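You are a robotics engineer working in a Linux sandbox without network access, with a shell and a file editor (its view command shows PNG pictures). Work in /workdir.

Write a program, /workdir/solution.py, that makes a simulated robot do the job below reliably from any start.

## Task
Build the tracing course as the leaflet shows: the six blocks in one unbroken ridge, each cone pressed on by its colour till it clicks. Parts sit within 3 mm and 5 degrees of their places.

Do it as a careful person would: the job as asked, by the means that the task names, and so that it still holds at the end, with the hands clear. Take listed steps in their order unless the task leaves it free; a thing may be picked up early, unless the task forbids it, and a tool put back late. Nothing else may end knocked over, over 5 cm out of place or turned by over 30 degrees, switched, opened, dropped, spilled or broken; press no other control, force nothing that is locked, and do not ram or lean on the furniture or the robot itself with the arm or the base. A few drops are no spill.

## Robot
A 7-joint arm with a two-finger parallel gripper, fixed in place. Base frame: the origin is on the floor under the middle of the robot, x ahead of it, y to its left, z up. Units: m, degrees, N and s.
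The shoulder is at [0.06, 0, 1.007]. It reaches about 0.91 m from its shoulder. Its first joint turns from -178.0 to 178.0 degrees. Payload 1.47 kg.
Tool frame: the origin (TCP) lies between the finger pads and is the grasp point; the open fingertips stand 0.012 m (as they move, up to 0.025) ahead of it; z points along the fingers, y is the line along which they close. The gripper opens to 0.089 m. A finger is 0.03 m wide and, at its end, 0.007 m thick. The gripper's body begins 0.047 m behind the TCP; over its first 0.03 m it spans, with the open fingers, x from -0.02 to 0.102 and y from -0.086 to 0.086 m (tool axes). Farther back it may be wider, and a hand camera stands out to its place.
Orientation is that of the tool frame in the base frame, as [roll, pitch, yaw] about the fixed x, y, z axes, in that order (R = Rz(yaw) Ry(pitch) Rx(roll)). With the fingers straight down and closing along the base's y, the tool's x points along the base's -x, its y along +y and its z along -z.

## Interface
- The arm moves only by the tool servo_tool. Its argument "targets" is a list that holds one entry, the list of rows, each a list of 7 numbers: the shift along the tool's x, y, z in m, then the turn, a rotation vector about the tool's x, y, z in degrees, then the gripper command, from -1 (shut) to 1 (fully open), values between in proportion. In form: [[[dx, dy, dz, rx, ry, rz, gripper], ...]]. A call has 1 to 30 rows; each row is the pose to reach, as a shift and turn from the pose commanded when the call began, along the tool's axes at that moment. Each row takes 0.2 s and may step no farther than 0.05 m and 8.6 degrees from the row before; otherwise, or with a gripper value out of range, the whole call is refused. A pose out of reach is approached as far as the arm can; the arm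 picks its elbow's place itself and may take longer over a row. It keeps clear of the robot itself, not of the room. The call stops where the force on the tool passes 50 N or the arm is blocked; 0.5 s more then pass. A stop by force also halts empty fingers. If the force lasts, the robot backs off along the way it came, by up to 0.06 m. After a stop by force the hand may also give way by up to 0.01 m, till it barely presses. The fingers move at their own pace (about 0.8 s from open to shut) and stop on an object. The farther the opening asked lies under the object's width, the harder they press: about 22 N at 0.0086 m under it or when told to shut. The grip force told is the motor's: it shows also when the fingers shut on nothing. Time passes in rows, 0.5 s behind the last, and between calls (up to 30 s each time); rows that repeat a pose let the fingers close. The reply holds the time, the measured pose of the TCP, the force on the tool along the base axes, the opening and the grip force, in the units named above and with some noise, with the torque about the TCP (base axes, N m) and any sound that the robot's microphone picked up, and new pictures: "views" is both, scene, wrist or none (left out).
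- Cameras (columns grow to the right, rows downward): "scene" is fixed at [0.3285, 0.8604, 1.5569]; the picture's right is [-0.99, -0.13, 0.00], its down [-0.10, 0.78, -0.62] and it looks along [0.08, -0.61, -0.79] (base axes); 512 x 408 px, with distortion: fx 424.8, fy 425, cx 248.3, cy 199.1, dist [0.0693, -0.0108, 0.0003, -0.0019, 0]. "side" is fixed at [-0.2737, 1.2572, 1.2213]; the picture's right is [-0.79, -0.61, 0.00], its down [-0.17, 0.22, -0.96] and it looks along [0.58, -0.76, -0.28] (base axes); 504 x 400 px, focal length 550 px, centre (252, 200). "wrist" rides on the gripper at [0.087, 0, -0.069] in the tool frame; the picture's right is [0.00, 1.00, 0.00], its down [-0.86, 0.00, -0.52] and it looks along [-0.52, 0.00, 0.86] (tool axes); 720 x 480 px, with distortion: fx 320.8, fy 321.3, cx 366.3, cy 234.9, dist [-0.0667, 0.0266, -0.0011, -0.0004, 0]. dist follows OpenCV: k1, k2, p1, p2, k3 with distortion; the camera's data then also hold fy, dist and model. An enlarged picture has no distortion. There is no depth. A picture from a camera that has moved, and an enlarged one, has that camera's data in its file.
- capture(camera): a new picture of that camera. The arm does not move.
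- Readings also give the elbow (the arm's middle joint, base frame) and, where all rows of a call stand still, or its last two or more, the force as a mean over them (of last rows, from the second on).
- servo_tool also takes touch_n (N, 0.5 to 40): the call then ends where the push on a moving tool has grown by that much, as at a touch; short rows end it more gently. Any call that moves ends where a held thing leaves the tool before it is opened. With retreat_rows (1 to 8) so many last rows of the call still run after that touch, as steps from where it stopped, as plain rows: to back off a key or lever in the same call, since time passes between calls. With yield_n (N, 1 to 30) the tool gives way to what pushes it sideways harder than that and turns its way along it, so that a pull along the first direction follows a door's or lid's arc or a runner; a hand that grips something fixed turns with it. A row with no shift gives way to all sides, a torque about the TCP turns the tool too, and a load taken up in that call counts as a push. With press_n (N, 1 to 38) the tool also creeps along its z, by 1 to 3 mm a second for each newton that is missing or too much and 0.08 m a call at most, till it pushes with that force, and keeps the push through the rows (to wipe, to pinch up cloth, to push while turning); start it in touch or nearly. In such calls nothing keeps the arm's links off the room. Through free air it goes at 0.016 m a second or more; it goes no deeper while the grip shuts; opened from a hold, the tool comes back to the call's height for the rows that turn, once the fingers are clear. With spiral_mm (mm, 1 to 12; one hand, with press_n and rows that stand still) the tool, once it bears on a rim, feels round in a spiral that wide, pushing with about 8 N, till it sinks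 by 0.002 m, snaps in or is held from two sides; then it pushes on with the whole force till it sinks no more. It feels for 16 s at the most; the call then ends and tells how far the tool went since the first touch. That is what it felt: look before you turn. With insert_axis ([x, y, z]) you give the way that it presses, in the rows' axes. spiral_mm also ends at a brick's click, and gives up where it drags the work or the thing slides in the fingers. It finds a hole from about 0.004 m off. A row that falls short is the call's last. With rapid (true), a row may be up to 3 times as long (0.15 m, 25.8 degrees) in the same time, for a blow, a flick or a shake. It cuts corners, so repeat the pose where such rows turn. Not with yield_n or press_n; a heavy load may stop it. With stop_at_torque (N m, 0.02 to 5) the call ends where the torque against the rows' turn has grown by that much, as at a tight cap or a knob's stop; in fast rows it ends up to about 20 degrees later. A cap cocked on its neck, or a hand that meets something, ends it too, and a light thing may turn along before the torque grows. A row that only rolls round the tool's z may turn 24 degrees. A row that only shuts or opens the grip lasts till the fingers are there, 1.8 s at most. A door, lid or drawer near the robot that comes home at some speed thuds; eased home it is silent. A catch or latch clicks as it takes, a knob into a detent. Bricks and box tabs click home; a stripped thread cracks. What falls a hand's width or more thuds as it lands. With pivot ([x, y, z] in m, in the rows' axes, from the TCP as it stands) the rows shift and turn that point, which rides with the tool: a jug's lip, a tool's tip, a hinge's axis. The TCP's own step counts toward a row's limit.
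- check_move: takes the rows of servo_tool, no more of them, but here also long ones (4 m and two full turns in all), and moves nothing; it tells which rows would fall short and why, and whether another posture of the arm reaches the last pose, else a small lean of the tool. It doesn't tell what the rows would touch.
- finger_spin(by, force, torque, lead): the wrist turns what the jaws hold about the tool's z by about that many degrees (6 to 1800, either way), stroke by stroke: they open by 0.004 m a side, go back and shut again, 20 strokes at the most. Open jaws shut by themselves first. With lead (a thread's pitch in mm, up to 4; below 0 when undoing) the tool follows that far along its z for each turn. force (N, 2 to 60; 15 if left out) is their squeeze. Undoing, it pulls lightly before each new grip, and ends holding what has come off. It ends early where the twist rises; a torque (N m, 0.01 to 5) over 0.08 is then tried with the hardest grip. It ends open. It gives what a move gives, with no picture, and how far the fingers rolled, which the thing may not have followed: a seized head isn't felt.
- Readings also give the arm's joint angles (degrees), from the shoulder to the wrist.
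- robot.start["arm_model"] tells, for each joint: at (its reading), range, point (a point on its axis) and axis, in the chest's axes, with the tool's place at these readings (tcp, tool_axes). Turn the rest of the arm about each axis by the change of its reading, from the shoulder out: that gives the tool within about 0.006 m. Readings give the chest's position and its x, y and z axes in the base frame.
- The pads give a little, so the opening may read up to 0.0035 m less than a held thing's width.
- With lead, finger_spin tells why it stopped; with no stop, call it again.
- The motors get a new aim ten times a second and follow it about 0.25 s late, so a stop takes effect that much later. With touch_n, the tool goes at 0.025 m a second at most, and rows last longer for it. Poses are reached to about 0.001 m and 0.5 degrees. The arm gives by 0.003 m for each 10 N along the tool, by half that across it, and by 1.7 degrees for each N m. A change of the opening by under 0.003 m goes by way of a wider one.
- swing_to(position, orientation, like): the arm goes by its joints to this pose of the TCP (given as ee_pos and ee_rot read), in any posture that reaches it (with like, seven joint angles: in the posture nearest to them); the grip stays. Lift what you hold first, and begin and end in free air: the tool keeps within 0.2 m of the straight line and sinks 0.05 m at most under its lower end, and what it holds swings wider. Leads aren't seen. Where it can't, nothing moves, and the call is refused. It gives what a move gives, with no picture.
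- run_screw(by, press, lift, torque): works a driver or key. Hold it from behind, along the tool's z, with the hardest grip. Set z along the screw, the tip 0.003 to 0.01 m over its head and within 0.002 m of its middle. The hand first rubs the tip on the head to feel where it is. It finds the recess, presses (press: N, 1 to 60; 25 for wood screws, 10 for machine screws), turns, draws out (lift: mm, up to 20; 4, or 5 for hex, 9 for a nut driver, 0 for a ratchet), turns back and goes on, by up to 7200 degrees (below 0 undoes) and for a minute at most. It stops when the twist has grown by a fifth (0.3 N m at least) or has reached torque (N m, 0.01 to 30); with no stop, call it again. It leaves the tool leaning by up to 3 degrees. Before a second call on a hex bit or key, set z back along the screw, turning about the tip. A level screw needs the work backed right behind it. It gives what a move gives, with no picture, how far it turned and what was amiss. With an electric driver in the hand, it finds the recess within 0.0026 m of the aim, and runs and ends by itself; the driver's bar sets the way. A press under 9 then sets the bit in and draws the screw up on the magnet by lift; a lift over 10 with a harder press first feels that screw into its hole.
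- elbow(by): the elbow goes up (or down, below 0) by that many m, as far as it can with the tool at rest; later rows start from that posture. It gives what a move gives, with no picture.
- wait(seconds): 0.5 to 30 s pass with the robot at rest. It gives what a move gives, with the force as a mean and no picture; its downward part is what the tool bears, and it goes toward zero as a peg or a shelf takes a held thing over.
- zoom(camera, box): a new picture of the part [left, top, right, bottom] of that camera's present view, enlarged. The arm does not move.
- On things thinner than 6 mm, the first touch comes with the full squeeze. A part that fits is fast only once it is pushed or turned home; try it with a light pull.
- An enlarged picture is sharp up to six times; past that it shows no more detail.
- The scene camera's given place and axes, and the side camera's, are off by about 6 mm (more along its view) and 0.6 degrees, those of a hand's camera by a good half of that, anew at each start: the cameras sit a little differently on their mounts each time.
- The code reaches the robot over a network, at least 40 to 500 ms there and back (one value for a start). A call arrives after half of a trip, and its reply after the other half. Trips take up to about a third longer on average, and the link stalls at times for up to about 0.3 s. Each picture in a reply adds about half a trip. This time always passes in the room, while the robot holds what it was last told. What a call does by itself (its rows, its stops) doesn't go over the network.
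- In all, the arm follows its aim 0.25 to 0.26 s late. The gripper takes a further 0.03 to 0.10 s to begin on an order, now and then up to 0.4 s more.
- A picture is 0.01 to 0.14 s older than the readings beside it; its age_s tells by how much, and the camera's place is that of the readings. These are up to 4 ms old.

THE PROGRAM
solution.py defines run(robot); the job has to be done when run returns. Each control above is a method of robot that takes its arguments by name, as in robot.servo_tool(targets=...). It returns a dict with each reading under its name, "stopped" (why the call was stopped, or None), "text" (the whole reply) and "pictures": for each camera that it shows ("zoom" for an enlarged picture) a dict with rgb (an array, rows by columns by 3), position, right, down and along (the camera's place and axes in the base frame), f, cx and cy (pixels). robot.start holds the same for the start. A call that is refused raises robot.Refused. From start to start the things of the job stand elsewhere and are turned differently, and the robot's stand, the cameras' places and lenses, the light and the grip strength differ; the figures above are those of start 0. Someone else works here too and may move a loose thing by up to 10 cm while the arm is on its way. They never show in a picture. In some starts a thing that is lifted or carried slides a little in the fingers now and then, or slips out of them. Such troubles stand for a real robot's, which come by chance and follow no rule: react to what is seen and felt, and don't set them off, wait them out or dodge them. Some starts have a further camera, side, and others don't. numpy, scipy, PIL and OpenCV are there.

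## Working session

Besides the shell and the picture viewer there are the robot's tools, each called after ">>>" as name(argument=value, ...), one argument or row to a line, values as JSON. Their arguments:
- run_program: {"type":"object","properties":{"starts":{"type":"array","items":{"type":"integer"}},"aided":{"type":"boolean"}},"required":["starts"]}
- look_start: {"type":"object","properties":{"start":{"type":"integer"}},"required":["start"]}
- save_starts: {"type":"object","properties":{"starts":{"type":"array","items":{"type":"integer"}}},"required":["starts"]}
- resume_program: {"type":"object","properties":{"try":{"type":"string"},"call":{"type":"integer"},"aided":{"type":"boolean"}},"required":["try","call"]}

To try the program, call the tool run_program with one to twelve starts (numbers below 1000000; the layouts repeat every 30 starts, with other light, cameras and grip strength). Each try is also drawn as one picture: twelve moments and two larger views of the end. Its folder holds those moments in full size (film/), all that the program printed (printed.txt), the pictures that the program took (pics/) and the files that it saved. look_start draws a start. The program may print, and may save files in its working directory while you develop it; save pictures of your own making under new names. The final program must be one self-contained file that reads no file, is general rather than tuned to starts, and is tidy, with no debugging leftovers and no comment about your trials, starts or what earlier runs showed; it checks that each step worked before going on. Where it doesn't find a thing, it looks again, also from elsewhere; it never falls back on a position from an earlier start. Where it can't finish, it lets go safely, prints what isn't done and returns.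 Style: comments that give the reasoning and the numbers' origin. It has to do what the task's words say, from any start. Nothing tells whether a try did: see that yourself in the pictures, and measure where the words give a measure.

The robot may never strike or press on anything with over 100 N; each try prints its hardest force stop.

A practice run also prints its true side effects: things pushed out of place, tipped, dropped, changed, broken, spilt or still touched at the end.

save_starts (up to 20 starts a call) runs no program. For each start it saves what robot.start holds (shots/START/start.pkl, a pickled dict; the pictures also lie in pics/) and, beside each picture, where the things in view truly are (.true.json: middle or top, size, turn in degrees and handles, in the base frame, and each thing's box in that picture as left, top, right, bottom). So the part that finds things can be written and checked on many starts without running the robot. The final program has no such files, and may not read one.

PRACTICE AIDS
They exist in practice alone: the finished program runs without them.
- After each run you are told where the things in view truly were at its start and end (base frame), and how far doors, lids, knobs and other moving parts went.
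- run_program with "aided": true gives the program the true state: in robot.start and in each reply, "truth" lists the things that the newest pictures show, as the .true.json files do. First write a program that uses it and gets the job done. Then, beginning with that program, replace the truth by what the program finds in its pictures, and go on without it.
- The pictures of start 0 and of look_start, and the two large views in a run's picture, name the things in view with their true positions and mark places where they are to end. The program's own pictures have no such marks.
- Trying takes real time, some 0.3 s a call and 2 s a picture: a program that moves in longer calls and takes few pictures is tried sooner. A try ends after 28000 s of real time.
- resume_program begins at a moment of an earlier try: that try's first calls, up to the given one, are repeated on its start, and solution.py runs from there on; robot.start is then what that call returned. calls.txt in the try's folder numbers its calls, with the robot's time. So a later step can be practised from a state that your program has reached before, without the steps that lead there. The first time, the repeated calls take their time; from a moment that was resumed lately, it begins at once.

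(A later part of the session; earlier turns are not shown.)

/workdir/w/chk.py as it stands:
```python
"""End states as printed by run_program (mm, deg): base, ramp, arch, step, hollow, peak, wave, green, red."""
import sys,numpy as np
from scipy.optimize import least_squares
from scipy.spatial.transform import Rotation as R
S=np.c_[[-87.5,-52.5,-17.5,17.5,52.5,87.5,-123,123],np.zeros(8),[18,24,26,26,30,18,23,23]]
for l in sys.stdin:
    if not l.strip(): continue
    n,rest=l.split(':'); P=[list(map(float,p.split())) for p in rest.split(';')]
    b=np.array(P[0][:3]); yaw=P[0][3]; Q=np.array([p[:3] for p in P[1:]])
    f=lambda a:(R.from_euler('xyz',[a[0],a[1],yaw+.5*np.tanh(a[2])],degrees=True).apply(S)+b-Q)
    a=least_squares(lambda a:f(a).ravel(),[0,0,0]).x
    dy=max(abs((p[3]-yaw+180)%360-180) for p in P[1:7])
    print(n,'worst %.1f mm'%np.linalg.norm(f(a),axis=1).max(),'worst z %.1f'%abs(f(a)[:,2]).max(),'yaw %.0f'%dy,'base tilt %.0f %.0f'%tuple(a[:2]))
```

View /workdir/runs/040_start1510/film.png

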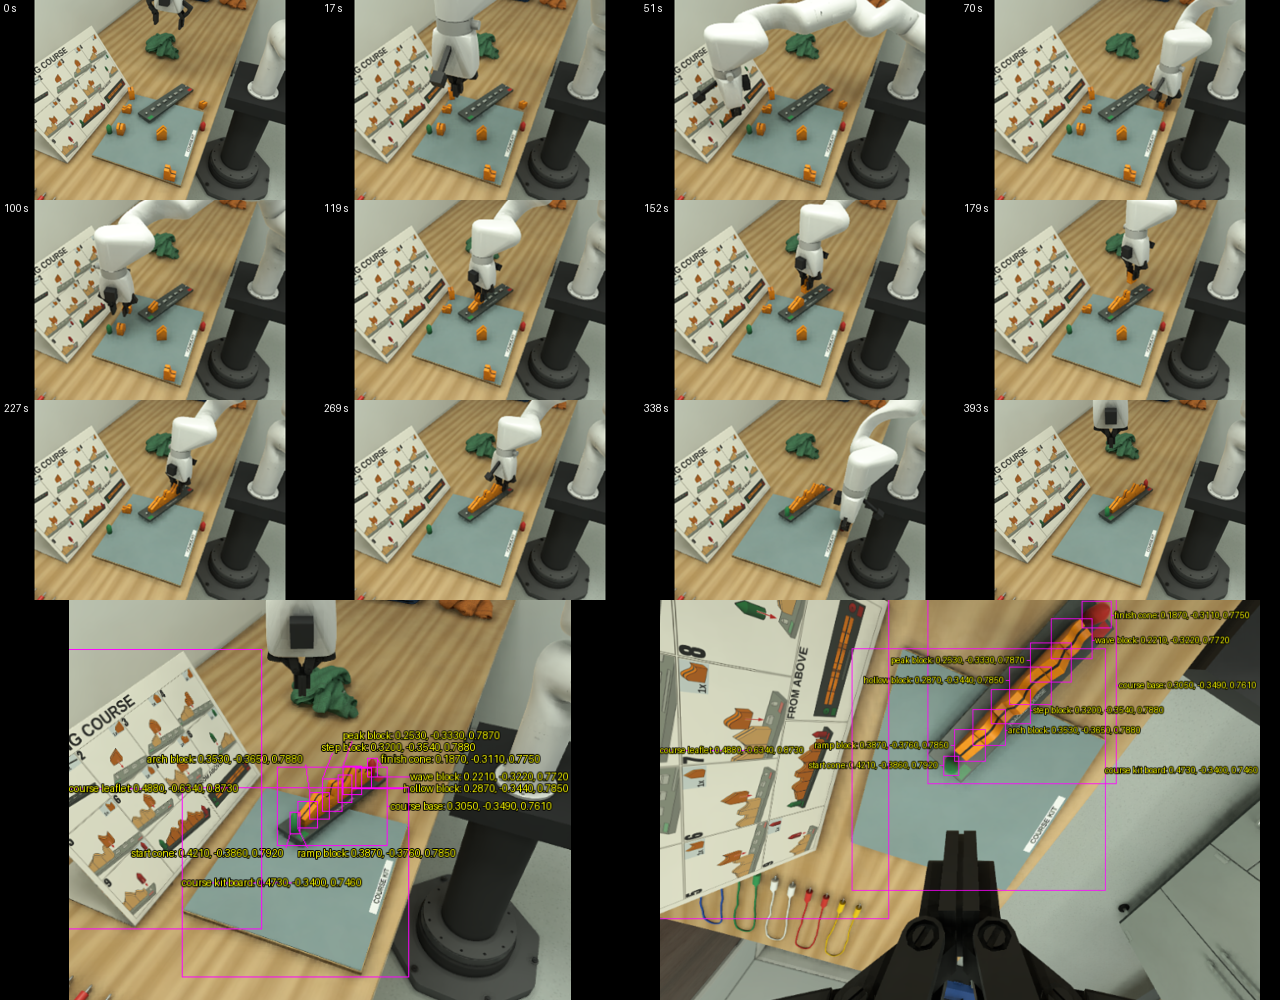

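>>> run_program(
  starts=[1820,1851,1882,1913,1944,1975,2006,2037,2068,2099],
)

```text
start 1820: the program ran to its end; ended at 387 s after 198 calls; force stops 0; side effects: none; picture: runs/041_start1820/film.png
truly, at the start (base frame, m): course base middle [0.446, 0.304, 0.763], turned 79.0 degrees; ramp block middle [0.314, 0.244, 0.769], turned 148.0 degrees; arch block middle [0.555, 0.392, 0.775], turned -82.0 degrees; step block middle [0.356, 0.539, 0.765], turned -11.0 degrees; hollow block middle [0.603, 0.261, 0.777], turned -156.0 degrees; peak block middle [0.296, 0.433, 0.781], turned -74.0 degrees; wave block middle [0.593, 0.34, 0.769], turned 55.0 degrees; start cone middle [0.514, 0.561, 0.762], turned -104.0 degrees; finish cone middle [0.307, 0.309, 0.774], turned -150.0 degrees; course kit board middle [0.45, 0.35, 0.746], turned -90.0 degrees
truly, at the end (base frame, m): course base middle [0.446, 0.304, 0.763], turned 79.0 degrees; ramp block middle [0.429, 0.218, 0.781], turned 79.0 degrees; arch block middle [0.436, 0.252, 0.787], turned 79.0 degrees; step block middle [0.443, 0.286, 0.789], turned 79.0 degrees; hollow block middle [0.449, 0.321, 0.789], turned 79.0 degrees; peak block middle [0.456, 0.355, 0.793], turned 79.0 degrees; wave block middle [0.463, 0.39, 0.781], turned 79.0 degrees; start cone middle [0.422, 0.183, 0.786], turned 65.0 degrees; finish cone middle [0.47, 0.425, 0.786], turned 30.0 degrees; course kit board middle [0.45, 0.35, 0.746], turned -90.0 degrees
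All parts are in place.

start 1851: the program ran to its end; ended at 500 s after 293 calls; force stops 0; side effects: none; picture: runs/041_start1851/film.png
truly, at the start (base frame, m): course base middle [0.462, 0.398, 0.762], turned 88.0 degrees; ramp block middle [0.277, 0.377, 0.757], turned 98.0 degrees; arch block middle [0.555, 0.492, 0.775], turned -82.0 degrees; step block middle [0.432, 0.665, 0.757], turned -77.0 degrees; hollow block middle [0.594, 0.331, 0.777], turned -179.0 degrees; peak block middle [0.328, 0.515, 0.781], turned -152.0 degrees; wave block middle [0.604, 0.477, 0.769], turned 61.0 degrees; start cone middle [0.48, 0.64, 0.762], turned -10.0 degrees; finish cone middle [0.307, 0.423, 0.774], turned -16.0 degrees; course kit board middle [0.45, 0.45, 0.746], turned -90.0 degrees
truly, at the end (base frame, m): course base middle [0.462, 0.398, 0.762], turned 88.0 degrees; ramp block middle [0.459, 0.31, 0.779], turned 88.0 degrees; arch block middle [0.46, 0.345, 0.785], turned 89.0 degrees; step block middle [0.461, 0.38, 0.788], turned 88.0 degrees; hollow block middle [0.462, 0.415, 0.788], turned 88.0 degrees; peak block middle [0.463, 0.45, 0.792], turned 89.0 degrees; wave block middle [0.465, 0.485, 0.78], turned 88.0 degrees; start cone middle [0.458, 0.275, 0.784], turned 163.0 degrees; finish cone middle [0.465, 0.521, 0.786], turned -122.0 degrees; course kit board middle [0.45, 0.45, 0.746], turned -90.0 degrees
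Looking again: stopped in row 10: the held thing left the tool; the commanded pose is now the measured one.
Looking again: stopped in row 13: the held thing left the tool; the commanded pose is now the measured one.
All parts are in place.

start 1882: the program ran to its end; ended at 407 s after 221 calls; force stops 0; side effects: none; picture: runs/041_start1882/film.png
truly, at the start (base frame, m): course base middle [0.3, -0.35, 0.763], turned -180.0 degrees; ramp block middle [0.18, -0.42, 0.769], turned 167.0 degrees; arch block middle [0.342, -0.455, 0.775], turned -172.0 degrees; step block middle [0.426, -0.266, 0.777], turned -72.0 degrees; hollow block middle [0.104, -0.487, 0.765], turned 19.0 degrees; peak block middle [0.357, -0.26, 0.781], turned 67.0 degrees; wave block middle [0.299, -0.528, 0.762], turned -79.0 degrees; start cone middle [0.42, -0.462, 0.774], turned -180.0 degrees; finish cone middle [0.282, -0.269, 0.774], turned 9.0 degrees; course kit board middle [0.3, -0.35, 0.746], turned -180.0 degrees; course leaflet middle [0.352, -0.664, 0.873], turned 178.0 degrees
truly, at the end (base frame, m): course base middle [0.3, -0.35, 0.763], turned 180.0 degrees; ramp block middle [0.388, -0.35, 0.781], turned 180.0 degrees; arch block middle [0.353, -0.35, 0.787], turned 179.0 degrees; step block middle [0.318, -0.35, 0.789], turned -180.0 degrees; hollow block middle [0.283, -0.349, 0.789], turned -180.0 degrees; peak block middle [0.248, -0.35, 0.793], turned 180.0 degrees; wave block middle [0.213, -0.349, 0.781], turned 180.0 degrees; start cone middle [0.423, -0.35, 0.786], turned -136.0 degrees; finish cone middle [0.177, -0.35, 0.786], turned -59.0 degrees; course kit board middle [0.3, -0.35, 0.746], turned -180.0 degrees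; course leaflet middle [0.352, -0.664, 0.873], turned 178.0 degrees
All parts are in place.

start 1913: the program ran to its end; ended at 474 s after 271 calls; force stops 0; side effects: none; picture: runs/041_start1913/film.png
truly, at the start (base frame, m): course base middle [0.098, -0.343, 0.759], turned 16.0 degrees; ramp block middle [0.103, -0.172, 0.751], turned 50.0 degrees; arch block middle [0.342, -0.455, 0.775], turned -172.0 degrees; step block middle [0.433, -0.174, 0.765], turned -98.0 degrees; hollow block middle [0.102, -0.496, 0.751], turned 120.0 degrees; peak block middle [0.32, -0.292, 0.781], turned -14.0 degrees; wave block middle [0.271, -0.453, 0.769], turned -55.0 degrees; start cone middle [0.426, -0.337, 0.774], turned 38.0 degrees; finish cone middle [0.207, -0.163, 0.762], turned -111.0 degrees; course kit board middle [0.3, -0.35, 0.746], turned 180.0 degrees; yellow plug middle [0.677, -0.427, 0.746], turned -101.0 degrees; yellow plug middle [0.677, -0.462, 0.746], turned -132.0 degrees; red plug middle [0.677, -0.498, 0.746], turned -174.0 degrees; course leaflet middle [0.338, -0.672, 0.873], turned -173.0 degrees
truly, at the end (base frame, m): course base middle [0.097, -0.343, 0.759], turned 16.0 degrees; ramp block middle [0.012, -0.367, 0.772], turned 15.0 degrees; arch block middle [0.046, -0.357, 0.779], turned 16.0 degrees; step block middle [0.079, -0.347, 0.784], turned 16.0 degrees; hollow block middle [0.112, -0.338, 0.786], turned 16.0 degrees; peak block middle [0.145, -0.328, 0.792], turned 16.0 degrees; wave block middle [0.18, -0.319, 0.781], turned 16.0 degrees; start cone middle [-0.022, -0.377, 0.775], turned -111.0 degrees; finish cone middle [0.214, -0.309, 0.789], turned 2.0 degrees; course kit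 board middle [0.3, -0.35, 0.746], turned 180.0 degrees
Looking again: stopped in row 17: the held thing left the tool; the commanded pose is now the measured one.
All parts are in place.

start 1944: the program ran to its end; ended at 501 s after 255 calls; force stops 0; side effects: none; picture: runs/041_start1944/film.png
truly, at the start (base frame, m): course base middle [0.346, -0.345, 0.761], turned -165.0 degrees; ramp block middle [0.415, -0.239, 0.769], turned 91.0 degrees; arch block middle [0.542, -0.455, 0.775], turned -172.0 degrees; step block middle [0.634, -0.212, 0.777], turned -40.0 degrees; hollow block middle [0.329, -0.527, 0.76], turned -9.0 degrees; peak block middle [0.542, -0.242, 0.781], turned 6.0 degrees; wave block middle [0.454, -0.504, 0.769], turned -21.0 degrees; start cone middle [0.69, -0.442, 0.762], turned -100.0 degrees; finish cone middle [0.482, -0.197, 0.774], turned 74.0 degrees; course kit board middle [0.5, -0.35, 0.746], turned 180.0 degrees
truly, at the end (base frame, m): course base middle [0.346, -0.345, 0.761], turned -165.0 degrees; ramp block middle [0.43, -0.321, 0.781], turned -165.0 degrees; arch block middle [0.396, -0.331, 0.786], turned -165.0 degrees; step block middle [0.362, -0.34, 0.787], turned -165.0 degrees; hollow block middle [0.329, -0.35, 0.787], turned -165.0 degrees; peak block middle [0.295, -0.358, 0.79], turned -164.0 degrees; wave block middle [0.261, -0.368, 0.777], turned -165.0 degrees; start cone middle [0.464, -0.312, 0.786], turned -46.0 degrees; finish cone middle [0.227, -0.377, 0.782], turned 167.0 degrees; course kit board middle [0.5, -0.35, 0.746], turned 180.0 degrees; course leaflet middle [0.508, -0.668, 0.873], turned 170.0 degrees
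All parts are in place.

start 1975: the program ran to its end; ended at 537 s after 272 calls; force stops 0; side effects: none; picture: runs/041_start1975/film.png
truly, at the start (base frame, m): course base middle [0.45, 0.4, 0.763], turned -90.0 degrees; ramp block middle [0.345, 0.278, 0.769], turned 85.0 degrees; arch block middle [0.555, 0.442, 0.775], turned -82.0 degrees; step block middle [0.359, 0.598, 0.765], turned 34.0 degrees; hollow block middle [0.556, 0.31, 0.777], turned -104.0 degrees; peak block middle [0.391, 0.51, 0.781], turned 93.0 degrees; wave block middle [0.632, 0.335, 0.751], turned 86.0 degrees; start cone middle [0.628, 0.597, 0.749], turned -4.0 degrees; finish cone middle [0.518, 0.377, 0.774], turned -41.0 degrees; course kit board middle [0.45, 0.4, 0.746], turned -90.0 degrees
truly, at the end (base frame, m): course base middle [0.45, 0.4, 0.763], turned -90.0 degrees; ramp block middle [0.45, 0.488, 0.781], turned -90.0 degrees; arch block middle [0.45, 0.453, 0.787], turned -90.0 degrees; step block middle [0.45, 0.418, 0.789], turned -90.0 degrees; hollow block middle [0.449, 0.383, 0.789], turned -90.0 degrees; peak block middle [0.449, 0.348, 0.793], turned -90.0 degrees; wave block middle [0.449, 0.313, 0.781], turned -90.0 degrees; start cone middle [0.45, 0.523, 0.786], turned -69.0 degrees; finish cone middle [0.45, 0.277, 0.786], turned -108.0 degrees; course kit board middle [0.45, 0.4, 0.746], turned -90.0 degrees; course leaflet middle [0.752, 0.414, 0.873], turned -85.0 degrees
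All parts are in place.

start 2006: the program ran to its end; ended at 538 s after 307 calls; force stops 0; side effects: none; picture: runs/041_start2006/film.png
truly, at the start (base frame, m): course base middle [0.43, 0.28, 0.762], turned -98.0 degrees; ramp block middle [0.293, 0.242, 0.769], turned -14.0 degrees; arch block middle [0.549, 0.397, 0.775], turned -81.0 degrees; step block middle [0.353, 0.581, 0.754], turned 83.0 degrees; hollow block middle [0.646, 0.2, 0.757], turned -63.0 degrees; peak block middle [0.324, 0.381, 0.781], turned 173.0 degrees; wave block middle [0.601, 0.333, 0.769], turned -34.0 degrees; start cone middle [0.44, 0.547, 0.749], turned -2.0 degrees; finish cone middle [0.267, 0.285, 0.749], turned -91.0 degrees; course kit board middle [0.444, 0.353, 0.746], turned -89.0 degrees; green t-shirt middle [0.64, -0.193, 0.765]
truly, at the end (base frame, m): course base middle [0.43, 0.28, 0.762], turned -97.0 degrees; ramp block middle [0.441, 0.367, 0.781], turned -98.0 degrees; arch block middle [0.436, 0.332, 0.786], turned -98.0 degrees; step block middle [0.432, 0.297, 0.788], turned -98.0 degrees; hollow block middle [0.427, 0.262, 0.788], turned -97.0 degrees; peak block middle [0.423, 0.227, 0.791], turned -98.0 degrees; wave block middle [0.418, 0.193, 0.779], turned -98.0 degrees; start cone middle [0.446, 0.402, 0.786], turned -109.0 degrees; finish cone middle [0.414, 0.158, 0.784], turned -131.0 degrees; course kit board middle [0.444, 0.353, 0.746], turned -89.0 degrees; course leaflet middle [0.766, 0.33, 0.873], turned -84.0 degrees
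Looking again: the kit cannot be seen from enough sides.
All parts are in place.

start 2037: the program ran to its end; ended at 462 s after 267 calls; force stops 0; side effects: none; picture: runs/041_start2037/film.png
truly, at the start (base frame, m): course base middle [0.464, 0.29, 0.763], turned -93.0 degrees; ramp block middle [0.344, 0.109, 0.751], turned -179.0 degrees; arch block middle [0.571, 0.326, 0.775], turned -85.0 degrees; step block middle [0.364, 0.456, 0.777], turned 86.0 degrees; hollow block middle [0.572, 0.132, 0.777], turned -72.0 degrees; peak block middle [0.379, 0.4, 0.781], turned -1.0 degrees; wave block middle [0.581, 0.206, 0.769], turned -99.0 degrees; start cone middle [0.517, 0.497, 0.762], turned -132.0 degrees; finish cone middle [0.316, 0.21, 0.774], turned 129.0 degrees; green t-shirt middle [0.64, -0.243, 0.765]
truly, at the end (base frame, m): course base middle [0.464, 0.29, 0.763], turned -93.0 degrees; ramp block middle [0.469, 0.378, 0.781], turned -93.0 degrees; arch block middle [0.467, 0.343, 0.787], turned -93.0 degrees; step block middle [0.465, 0.308, 0.789], turned -93.0 degrees; hollow block middle [0.463, 0.273, 0.789], turned -93.0 degrees; peak block middle [0.461, 0.238, 0.793], turned -93.0 degrees; wave block middle [0.46, 0.203, 0.781], turned -93.0 degrees; start cone middle [0.471, 0.413, 0.786], turned -115.0 degrees; finish cone middle [0.457, 0.167, 0.786], turned 145.0 degrees; course kit board middle [0.464, 0.29, 0.746], turned -93.0 degrees; course leaflet middle [0.761, 0.298, 0.873], turned -91.0 degrees
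Looking again: stopped in row 10: the held thing left the tool; the commanded pose is now the measured one.
All parts are in place.

start 2068: the program ran to its end; ended at 427 s after 250 calls; force stops 0; side effects: none; picture: runs/041_start2068/film.png
truly, at the start (base frame, m): course base middle [0.45, 0.381, 0.762], turned -95.0 degrees; ramp block middle [0.292, 0.326, 0.769], turned -28.0 degrees; arch block middle [0.537, 0.502, 0.775], turned -79.0 degrees; step block middle [0.356, 0.663, 0.765], turned 87.0 degrees; hollow block middle [0.57, 0.365, 0.777], turned -43.0 degrees; peak block middle [0.292, 0.51, 0.781], turned -152.0 degrees; wave block middle [0.618, 0.461, 0.751], turned -55.0 degrees; start cone middle [0.444, 0.633, 0.762], turned 138.0 degrees; finish cone middle [0.317, 0.417, 0.774], turned 141.0 degrees; green t-shirt middle [0.64, -0.093, 0.765]; course kit board middle [0.434, 0.456, 0.746], turned -87.0 degrees
truly, at the end (base frame, m): course base middle [0.45, 0.381, 0.762], turned -95.0 degrees; ramp block middle [0.458, 0.468, 0.781], turned -95.0 degrees; arch block middle [0.455, 0.433, 0.786], turned -95.0 degrees; step block middle [0.452, 0.398, 0.788], turned -95.0 degrees; hollow block middle [0.448, 0.363, 0.788], turned -95.0 degrees; peak block middle [0.445, 0.328, 0.791], turned -95.0 degrees; wave block middle [0.442, 0.294, 0.779], turned -95.0 degrees; start cone middle [0.461, 0.503, 0.786], turned 159.0 degrees; finish cone middle [0.439, 0.258, 0.784], turned -105.0 degrees; course kit board middle [0.434, 0.456, 0.746], turned -87.0 degrees; course leaflet middle [0.766, 0.542, 0.873], turned -79.0 degrees
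All parts are in place.

start 2099: the program ran to its end; ended at 437 s after 209 calls; force stops 0; side effects: none; picture: runs/041_start2099/film.png
truly, at the start (base frame, m): course base middle [0.455, 0.427, 0.763], turned -90.0 degrees; ramp block middle [0.312, 0.293, 0.769], turned -151.0 degrees; arch block middle [0.56, 0.468, 0.775], turned -82.0 degrees; step block middle [0.329, 0.643, 0.765], turned 147.0 degrees; hollow block middle [0.475, 0.241, 0.765], turned 70.0 degrees; peak block middle [0.398, 0.469, 0.781], turned -86.0 degrees; wave block middle [0.583, 0.378, 0.769], turned -163.0 degrees; start cone middle [0.492, 0.591, 0.774], turned 92.0 degrees; finish cone middle [0.276, 0.404, 0.749], turned 73.0 degrees; green t-shirt middle [0.64, -0.093, 0.765]
truly, at the end (base frame, m): course base middle [0.455, 0.427, 0.763], turned -90.0 degrees; ramp block middle [0.456, 0.514, 0.781], turned -90.0 degrees; arch block middle [0.456, 0.479, 0.787], turned -91.0 degrees; step block middle [0.456, 0.444, 0.789], turned -90.0 degrees; hollow block middle [0.455, 0.409, 0.789], turned -90.0 degrees; peak block middle [0.455, 0.374, 0.793], turned -90.0 degrees; wave block middle [0.455, 0.339, 0.781], turned -90.0 degrees; start cone middle [0.456, 0.55, 0.786], turned 112.0 degrees; finish cone middle [0.454, 0.304, 0.786], turned -56.0 degrees; course kit board middle [0.455, 0.427, 0.746], turned -90.0 degrees; course leaflet middle [0.749, 0.503, 0.873], turned -94.0 degrees
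All parts are in place.
```

```bash
cd /workdir && python3 w/chk.py <<'E'
1820:446 304 763 79;429 218 781 79;436 252 787 79;443 286 789 79;449 321 789 79;456 355 793 79;463 390 781 79;422 183 786;470 425 786
1851:462 398 762 88;459 310 779 88;460 345 785 89;461 380 788 88;462 415 788 88;463 450 792 89;465 485 780 88;458 275 784;465 521 786
1882:300 -350 763 180;388 -350 781 180;353 -350 787 179;318 -350 789 -180;283 -349 789 -180;248 -350 793 180;213 -349 781 180;423 -350 786;177 -350 786
1913:97 -343 759 16;12 -367 772 15;46 -357 779 16;79 -347 784 16;112 -338 786 16;145 -328 792 16;180 -319 781 16;-22 -377 775;214 -309 789
1944:346 -345 761 -165;430 -321 781 -165;396 -331 786 -165;362 -340 787 -165;329 -350 787 -165;295 -358 790 -164;261 -368 777 -165;464 -312 786;227 -377 782
1975:450 400 763 -90;450 488 781 -90;450 453 787 -90;450 418 789 -90;449 383 789 -90;449 348 793 -90;449 313 781 -90;450 523 786;450 277 786
2006:430 280 762 -97;441 367 781 -98;436 332 786 -98;432 297 788 -98;427 262 788 -97;423 227 791 -98;418 193 779 -98;446 402 786;414 158 784
2037:464 290 763 -93;469 378 781 -93;467 343 787 -93;465 308 789 -93;463 273 789 -93;461 238 793 -93;460 203 781 -93;471 413 786;457 167 786
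2068:450 381 762 -95;458 468 781 -95;455 433 786 -95;452 398 788 -95;448 363 788 -95;445 328 791 -95;442 294 779 -95;461 503 786;439 258 784
2099:455 427 763 -90;456 514 781 -90;456 479 787 -91;456 444 789 -90;455 409 789 -90;455 374 793 -90;455 339 781 -90;456 550 786;454 304 786
E
cmp solution.py w/final_v2.py && echo same; grep -n -i "click" solution.py; grep -n "open(\|imwrite\|truth\|pickle\|np.save\|np.load" solution.py
```

```text
1820 worst 0.9 mm worst z 0.1 yaw 0 base tilt 0 -0
1851 worst 1.0 mm worst z 0.7 yaw 1 base tilt -1 -0
1882 worst 0.9 mm worst z 0.2 yaw 1 base tilt 1 -0
1913 worst 1.3 mm worst z 1.0 yaw 1 base tilt -2 -3
1944 worst 0.9 mm worst z 0.4 yaw 1 base tilt 1 1
1975 worst 0.8 mm worst z 0.2 yaw 0 base tilt 1 -0
2006 worst 0.9 mm worst z 0.5 yaw 1 base tilt 1 1
2037 worst 0.9 mm worst z 0.2 yaw 0 base tilt -0 -0
2068 worst 0.7 mm worst z 0.5 yaw 0 base tilt -0 1
2099 worst 0.6 mm worst z 0.2 yaw 1 base tilt -1 0
same
1472:        self.poses, self.seated, self.clicked = {}, set(), set()
1485:        if apart(part, pose, self.seat_of(part)) < 2.5 * MM and (part in self.clicked or not part.is_cone):
1779:                world.clicked.add(cone)
1781:                world.clicked.discard(cone)
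1825:        world.clicked.discard(step.part)
1909:            return part in self.world.clicked if part.is_cone else height() < within
1922:            if part.is_cone and part not in self.world.clicked:
1928:        """Press on, leaning 3 degrees to every side: a cone must be square on its pin to click."""
```

View /workdir/runs/041_start1851/film.png

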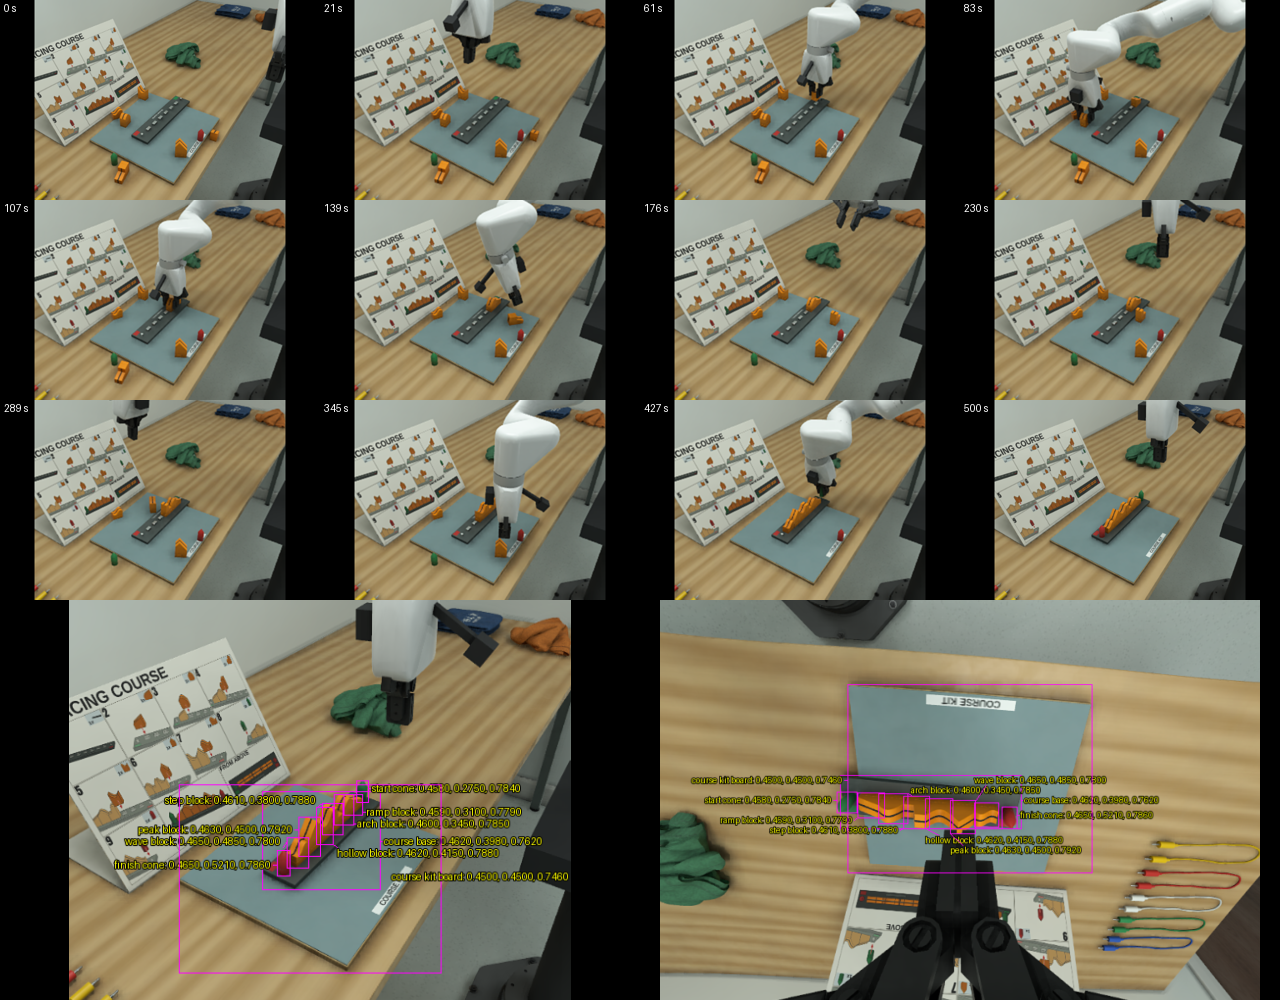

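View /workdir/runs/041_start2006/film.png

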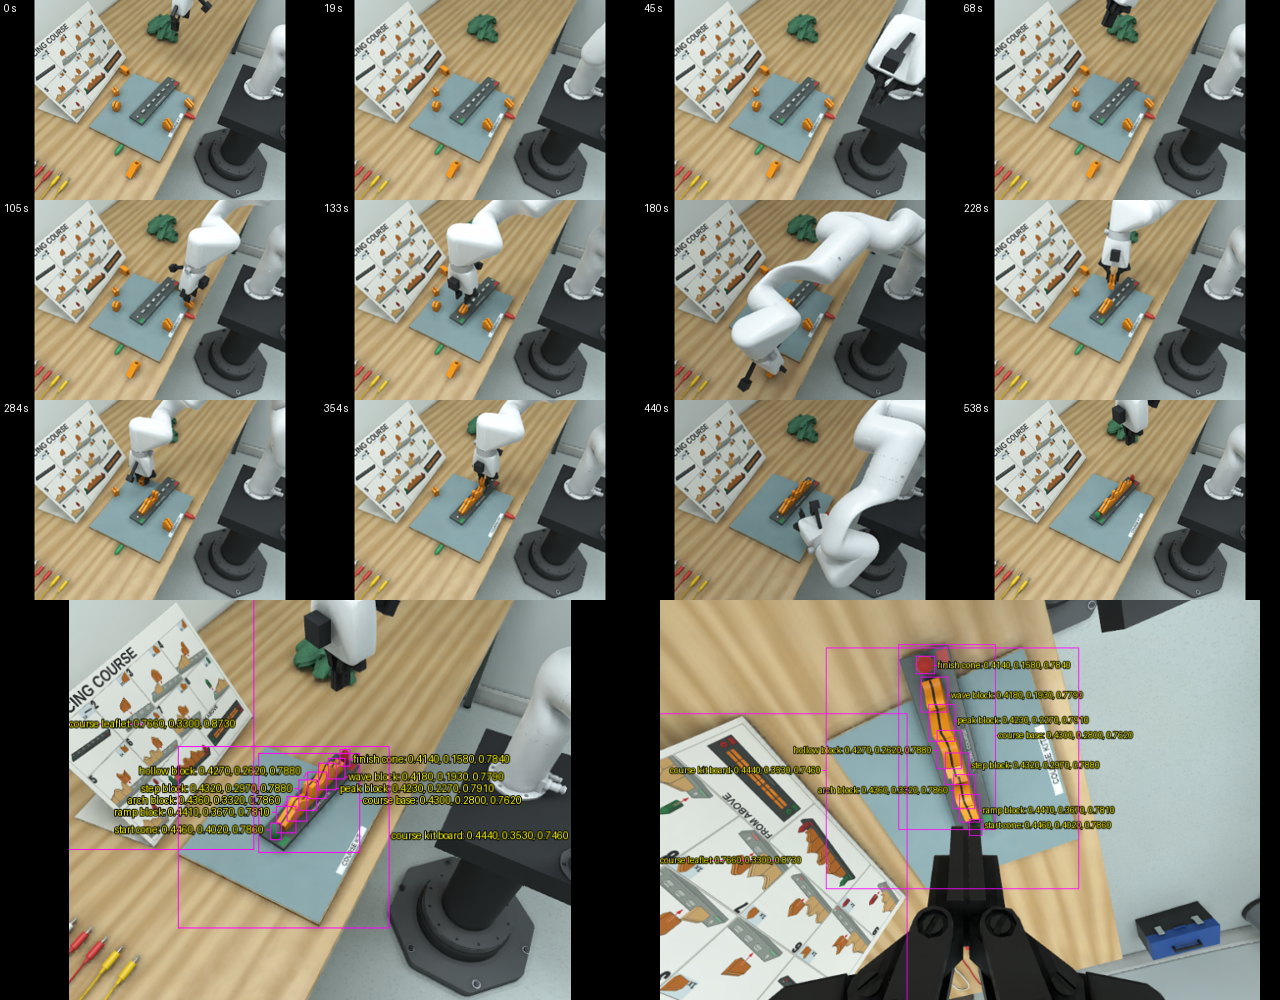

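```bash
cd /workdir && grep -n -B12 -A6 "something is in the way" solution.py; sed -n 1768,1785p solution.py; sed -n 1895,1945p solution.py; grep -n "microphone\|sound\|heard" solution.py
```

```text
1794-        A long move ends up to 3 mm off and a short one 1 mm, so the legs grow shorter.
1795-        """
1796-        arm = self.arm
1797-        way = way_up(tool)
1798-        for left in 38 * MM, 10 * MM, 0:
1799-            height = arm.pose[2, 3] - tool[2, 3]
1800-            if height > left + 3 * MM or not left:
1801-                over = shifted(tool, way * height)
1802-                arm.run([*line(arm.pose, over, 5 * MM), *line(over, shifted(tool, way * left), 5 * MM)],
1803-                        touch_n=4)
1804-                if arm.stopped and arm.pose[2, 3] > tool[2, 3] + 2.5 * MM:
1805-                    arm.failures.append(tool)
1806:                    raise Trouble('something is in the way')
1807-
1808-    def pick(self):
1809-        arm, step, world = self.arm, self.step, self.world
1810-        arm.set_gap(step.width + OPENING)
1811-        travel(arm, world, step.start @ step.grasp)
1812-        view = self.eyes.look()
        self.eyes = Eyes(robot, self.arm, self.world)
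        self.step = None            # the step under way
        self.held = None            # its part's pose in the tool frame, while in the fingers
        self.steps = self.vain_surveys = 0

    def hear(self, sound):
        """A cone snaps as it goes home and pops as it comes off: the one nearer the hand."""
        world = self.world
        if sound in ('snap', 'pop') and world.base_pose is not None:
            cone = min(world.parts[-2:], key=lambda part: norm((world.seat_of(part) - self.arm.pose)[:3, 3]))
            if sound == 'snap':
                world.clicked.add(cone)
            else:
                world.clicked.discard(cone)

    def carried(self):
        """The held part and its pose."""
        return self.step.part, self.arm.pose @ self.held
    def insert(self, place):
        """Lower the part onto its tenon or pin. Whether it went home."""
        arm, part = self.arm, self.step.part
        tool, up = place @ inv(self.held), place[:3, 2]
        over = shifted(tool, (TENON_HEIGHT + 3 * MM) * up)
        arm.run([*line(arm.pose, over, 2 * MM), *line(over, shifted(tool, -3 * MM * up), MM)], touch_n=3)

        def height():
            return (arm.pose[:3, 3] - tool[:3, 3]) @ up

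        def on_rim():
            return height() > TENON_HEIGHT - 3 * MM

        def is_home(within):
            return part in self.world.clicked if part.is_cone else height() < within

        down = (-up @ arm.pose[:3, :3]).tolist()
        if height() > TENON_HEIGHT + 4.5 * MM:      # too high to be the rim
            return False
        # First let the chamfer lead it in: a spiral can drag the loose base. A base that
        # lies aslant rocks under the touch, so a part on the rim may seem nearly home.
        if not is_home(MM):
            arm.stay(20, press_n=4, yield_n=1, insert_axis=down)
        if on_rim():
            arm.stay(3, press_n=4, spiral_mm=3, insert_axis=down)
        if not (on_rim() or is_home(2 * MM)):
            arm.stay(8, press_n=12 if part.is_cone else 5, insert_axis=down)
            if part.is_cone and part not in self.world.clicked:
                self.sway(down)
            arm.stay(5, press_n=1, insert_axis=down)
        return is_home(4 * MM)      # heights are known to 2 mm

    def sway(self, down):
        """Press on, leaning 3 degrees to every side: a cone must be square on its pin to click."""
        leans = [*rot(np.outer(range(0, 361, 30), down)) @ (3 * Y), np.zeros(3), np.zeros(3)]
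        self.arm.call([[0, 0, 0, *lean, self.arm.grip] for lean in leans],
                      press_n=6, insert_axis=down, pivot=self.held[:3, 3].tolist())

    def inspect(self, part, base):
        """See that the part just let go of sits in its seat."""
        view = self.eyes.look()
        place = self.eyes.base_pose(view, part, base @ part.seat, base) @ part.seat
        if apart(part, self.eyes.confirm(part, place, view), place) > 2.5 * MM:
            raise Trouble(f'the {part.name} does not sit right')

    def recover(self):
        """After trouble, end with empty fingers over the bench."""
        arm = self.arm
        if self.held is not None and arm.gap > 10 * MM:
            try:
                self.set_down(self.step.start)      # where it came from there was room
920:        for sound in re.findall(r'\w+', reply.get('heard') or ''):
921:            self.listener(sound)
1773:    def hear(self, sound):
1776:        if sound in ('snap', 'pop') and world.base_pose is not None:
1778:            if sound == 'snap':
```

```bash
cd /workdir && for s in 1541 1696; do echo == $s; grep -v -E "^[0-9]+ [0-9.]+ s (servo_tool|capture|check_move|swing_to|zoom|wait|elbow)$" runs/040_start$s/calls.txt | head -20; done; ls runs/040_start1541/film
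```

```text
== 1541
== 1696
00_0s.png
01_24s.png
02_60s.png
03_85s.png
04_109s.png
05_142s.png
06_191s.png
07_240s.png
08_301s.png
09_372s.png
10_491s.png
11_583s.png
```

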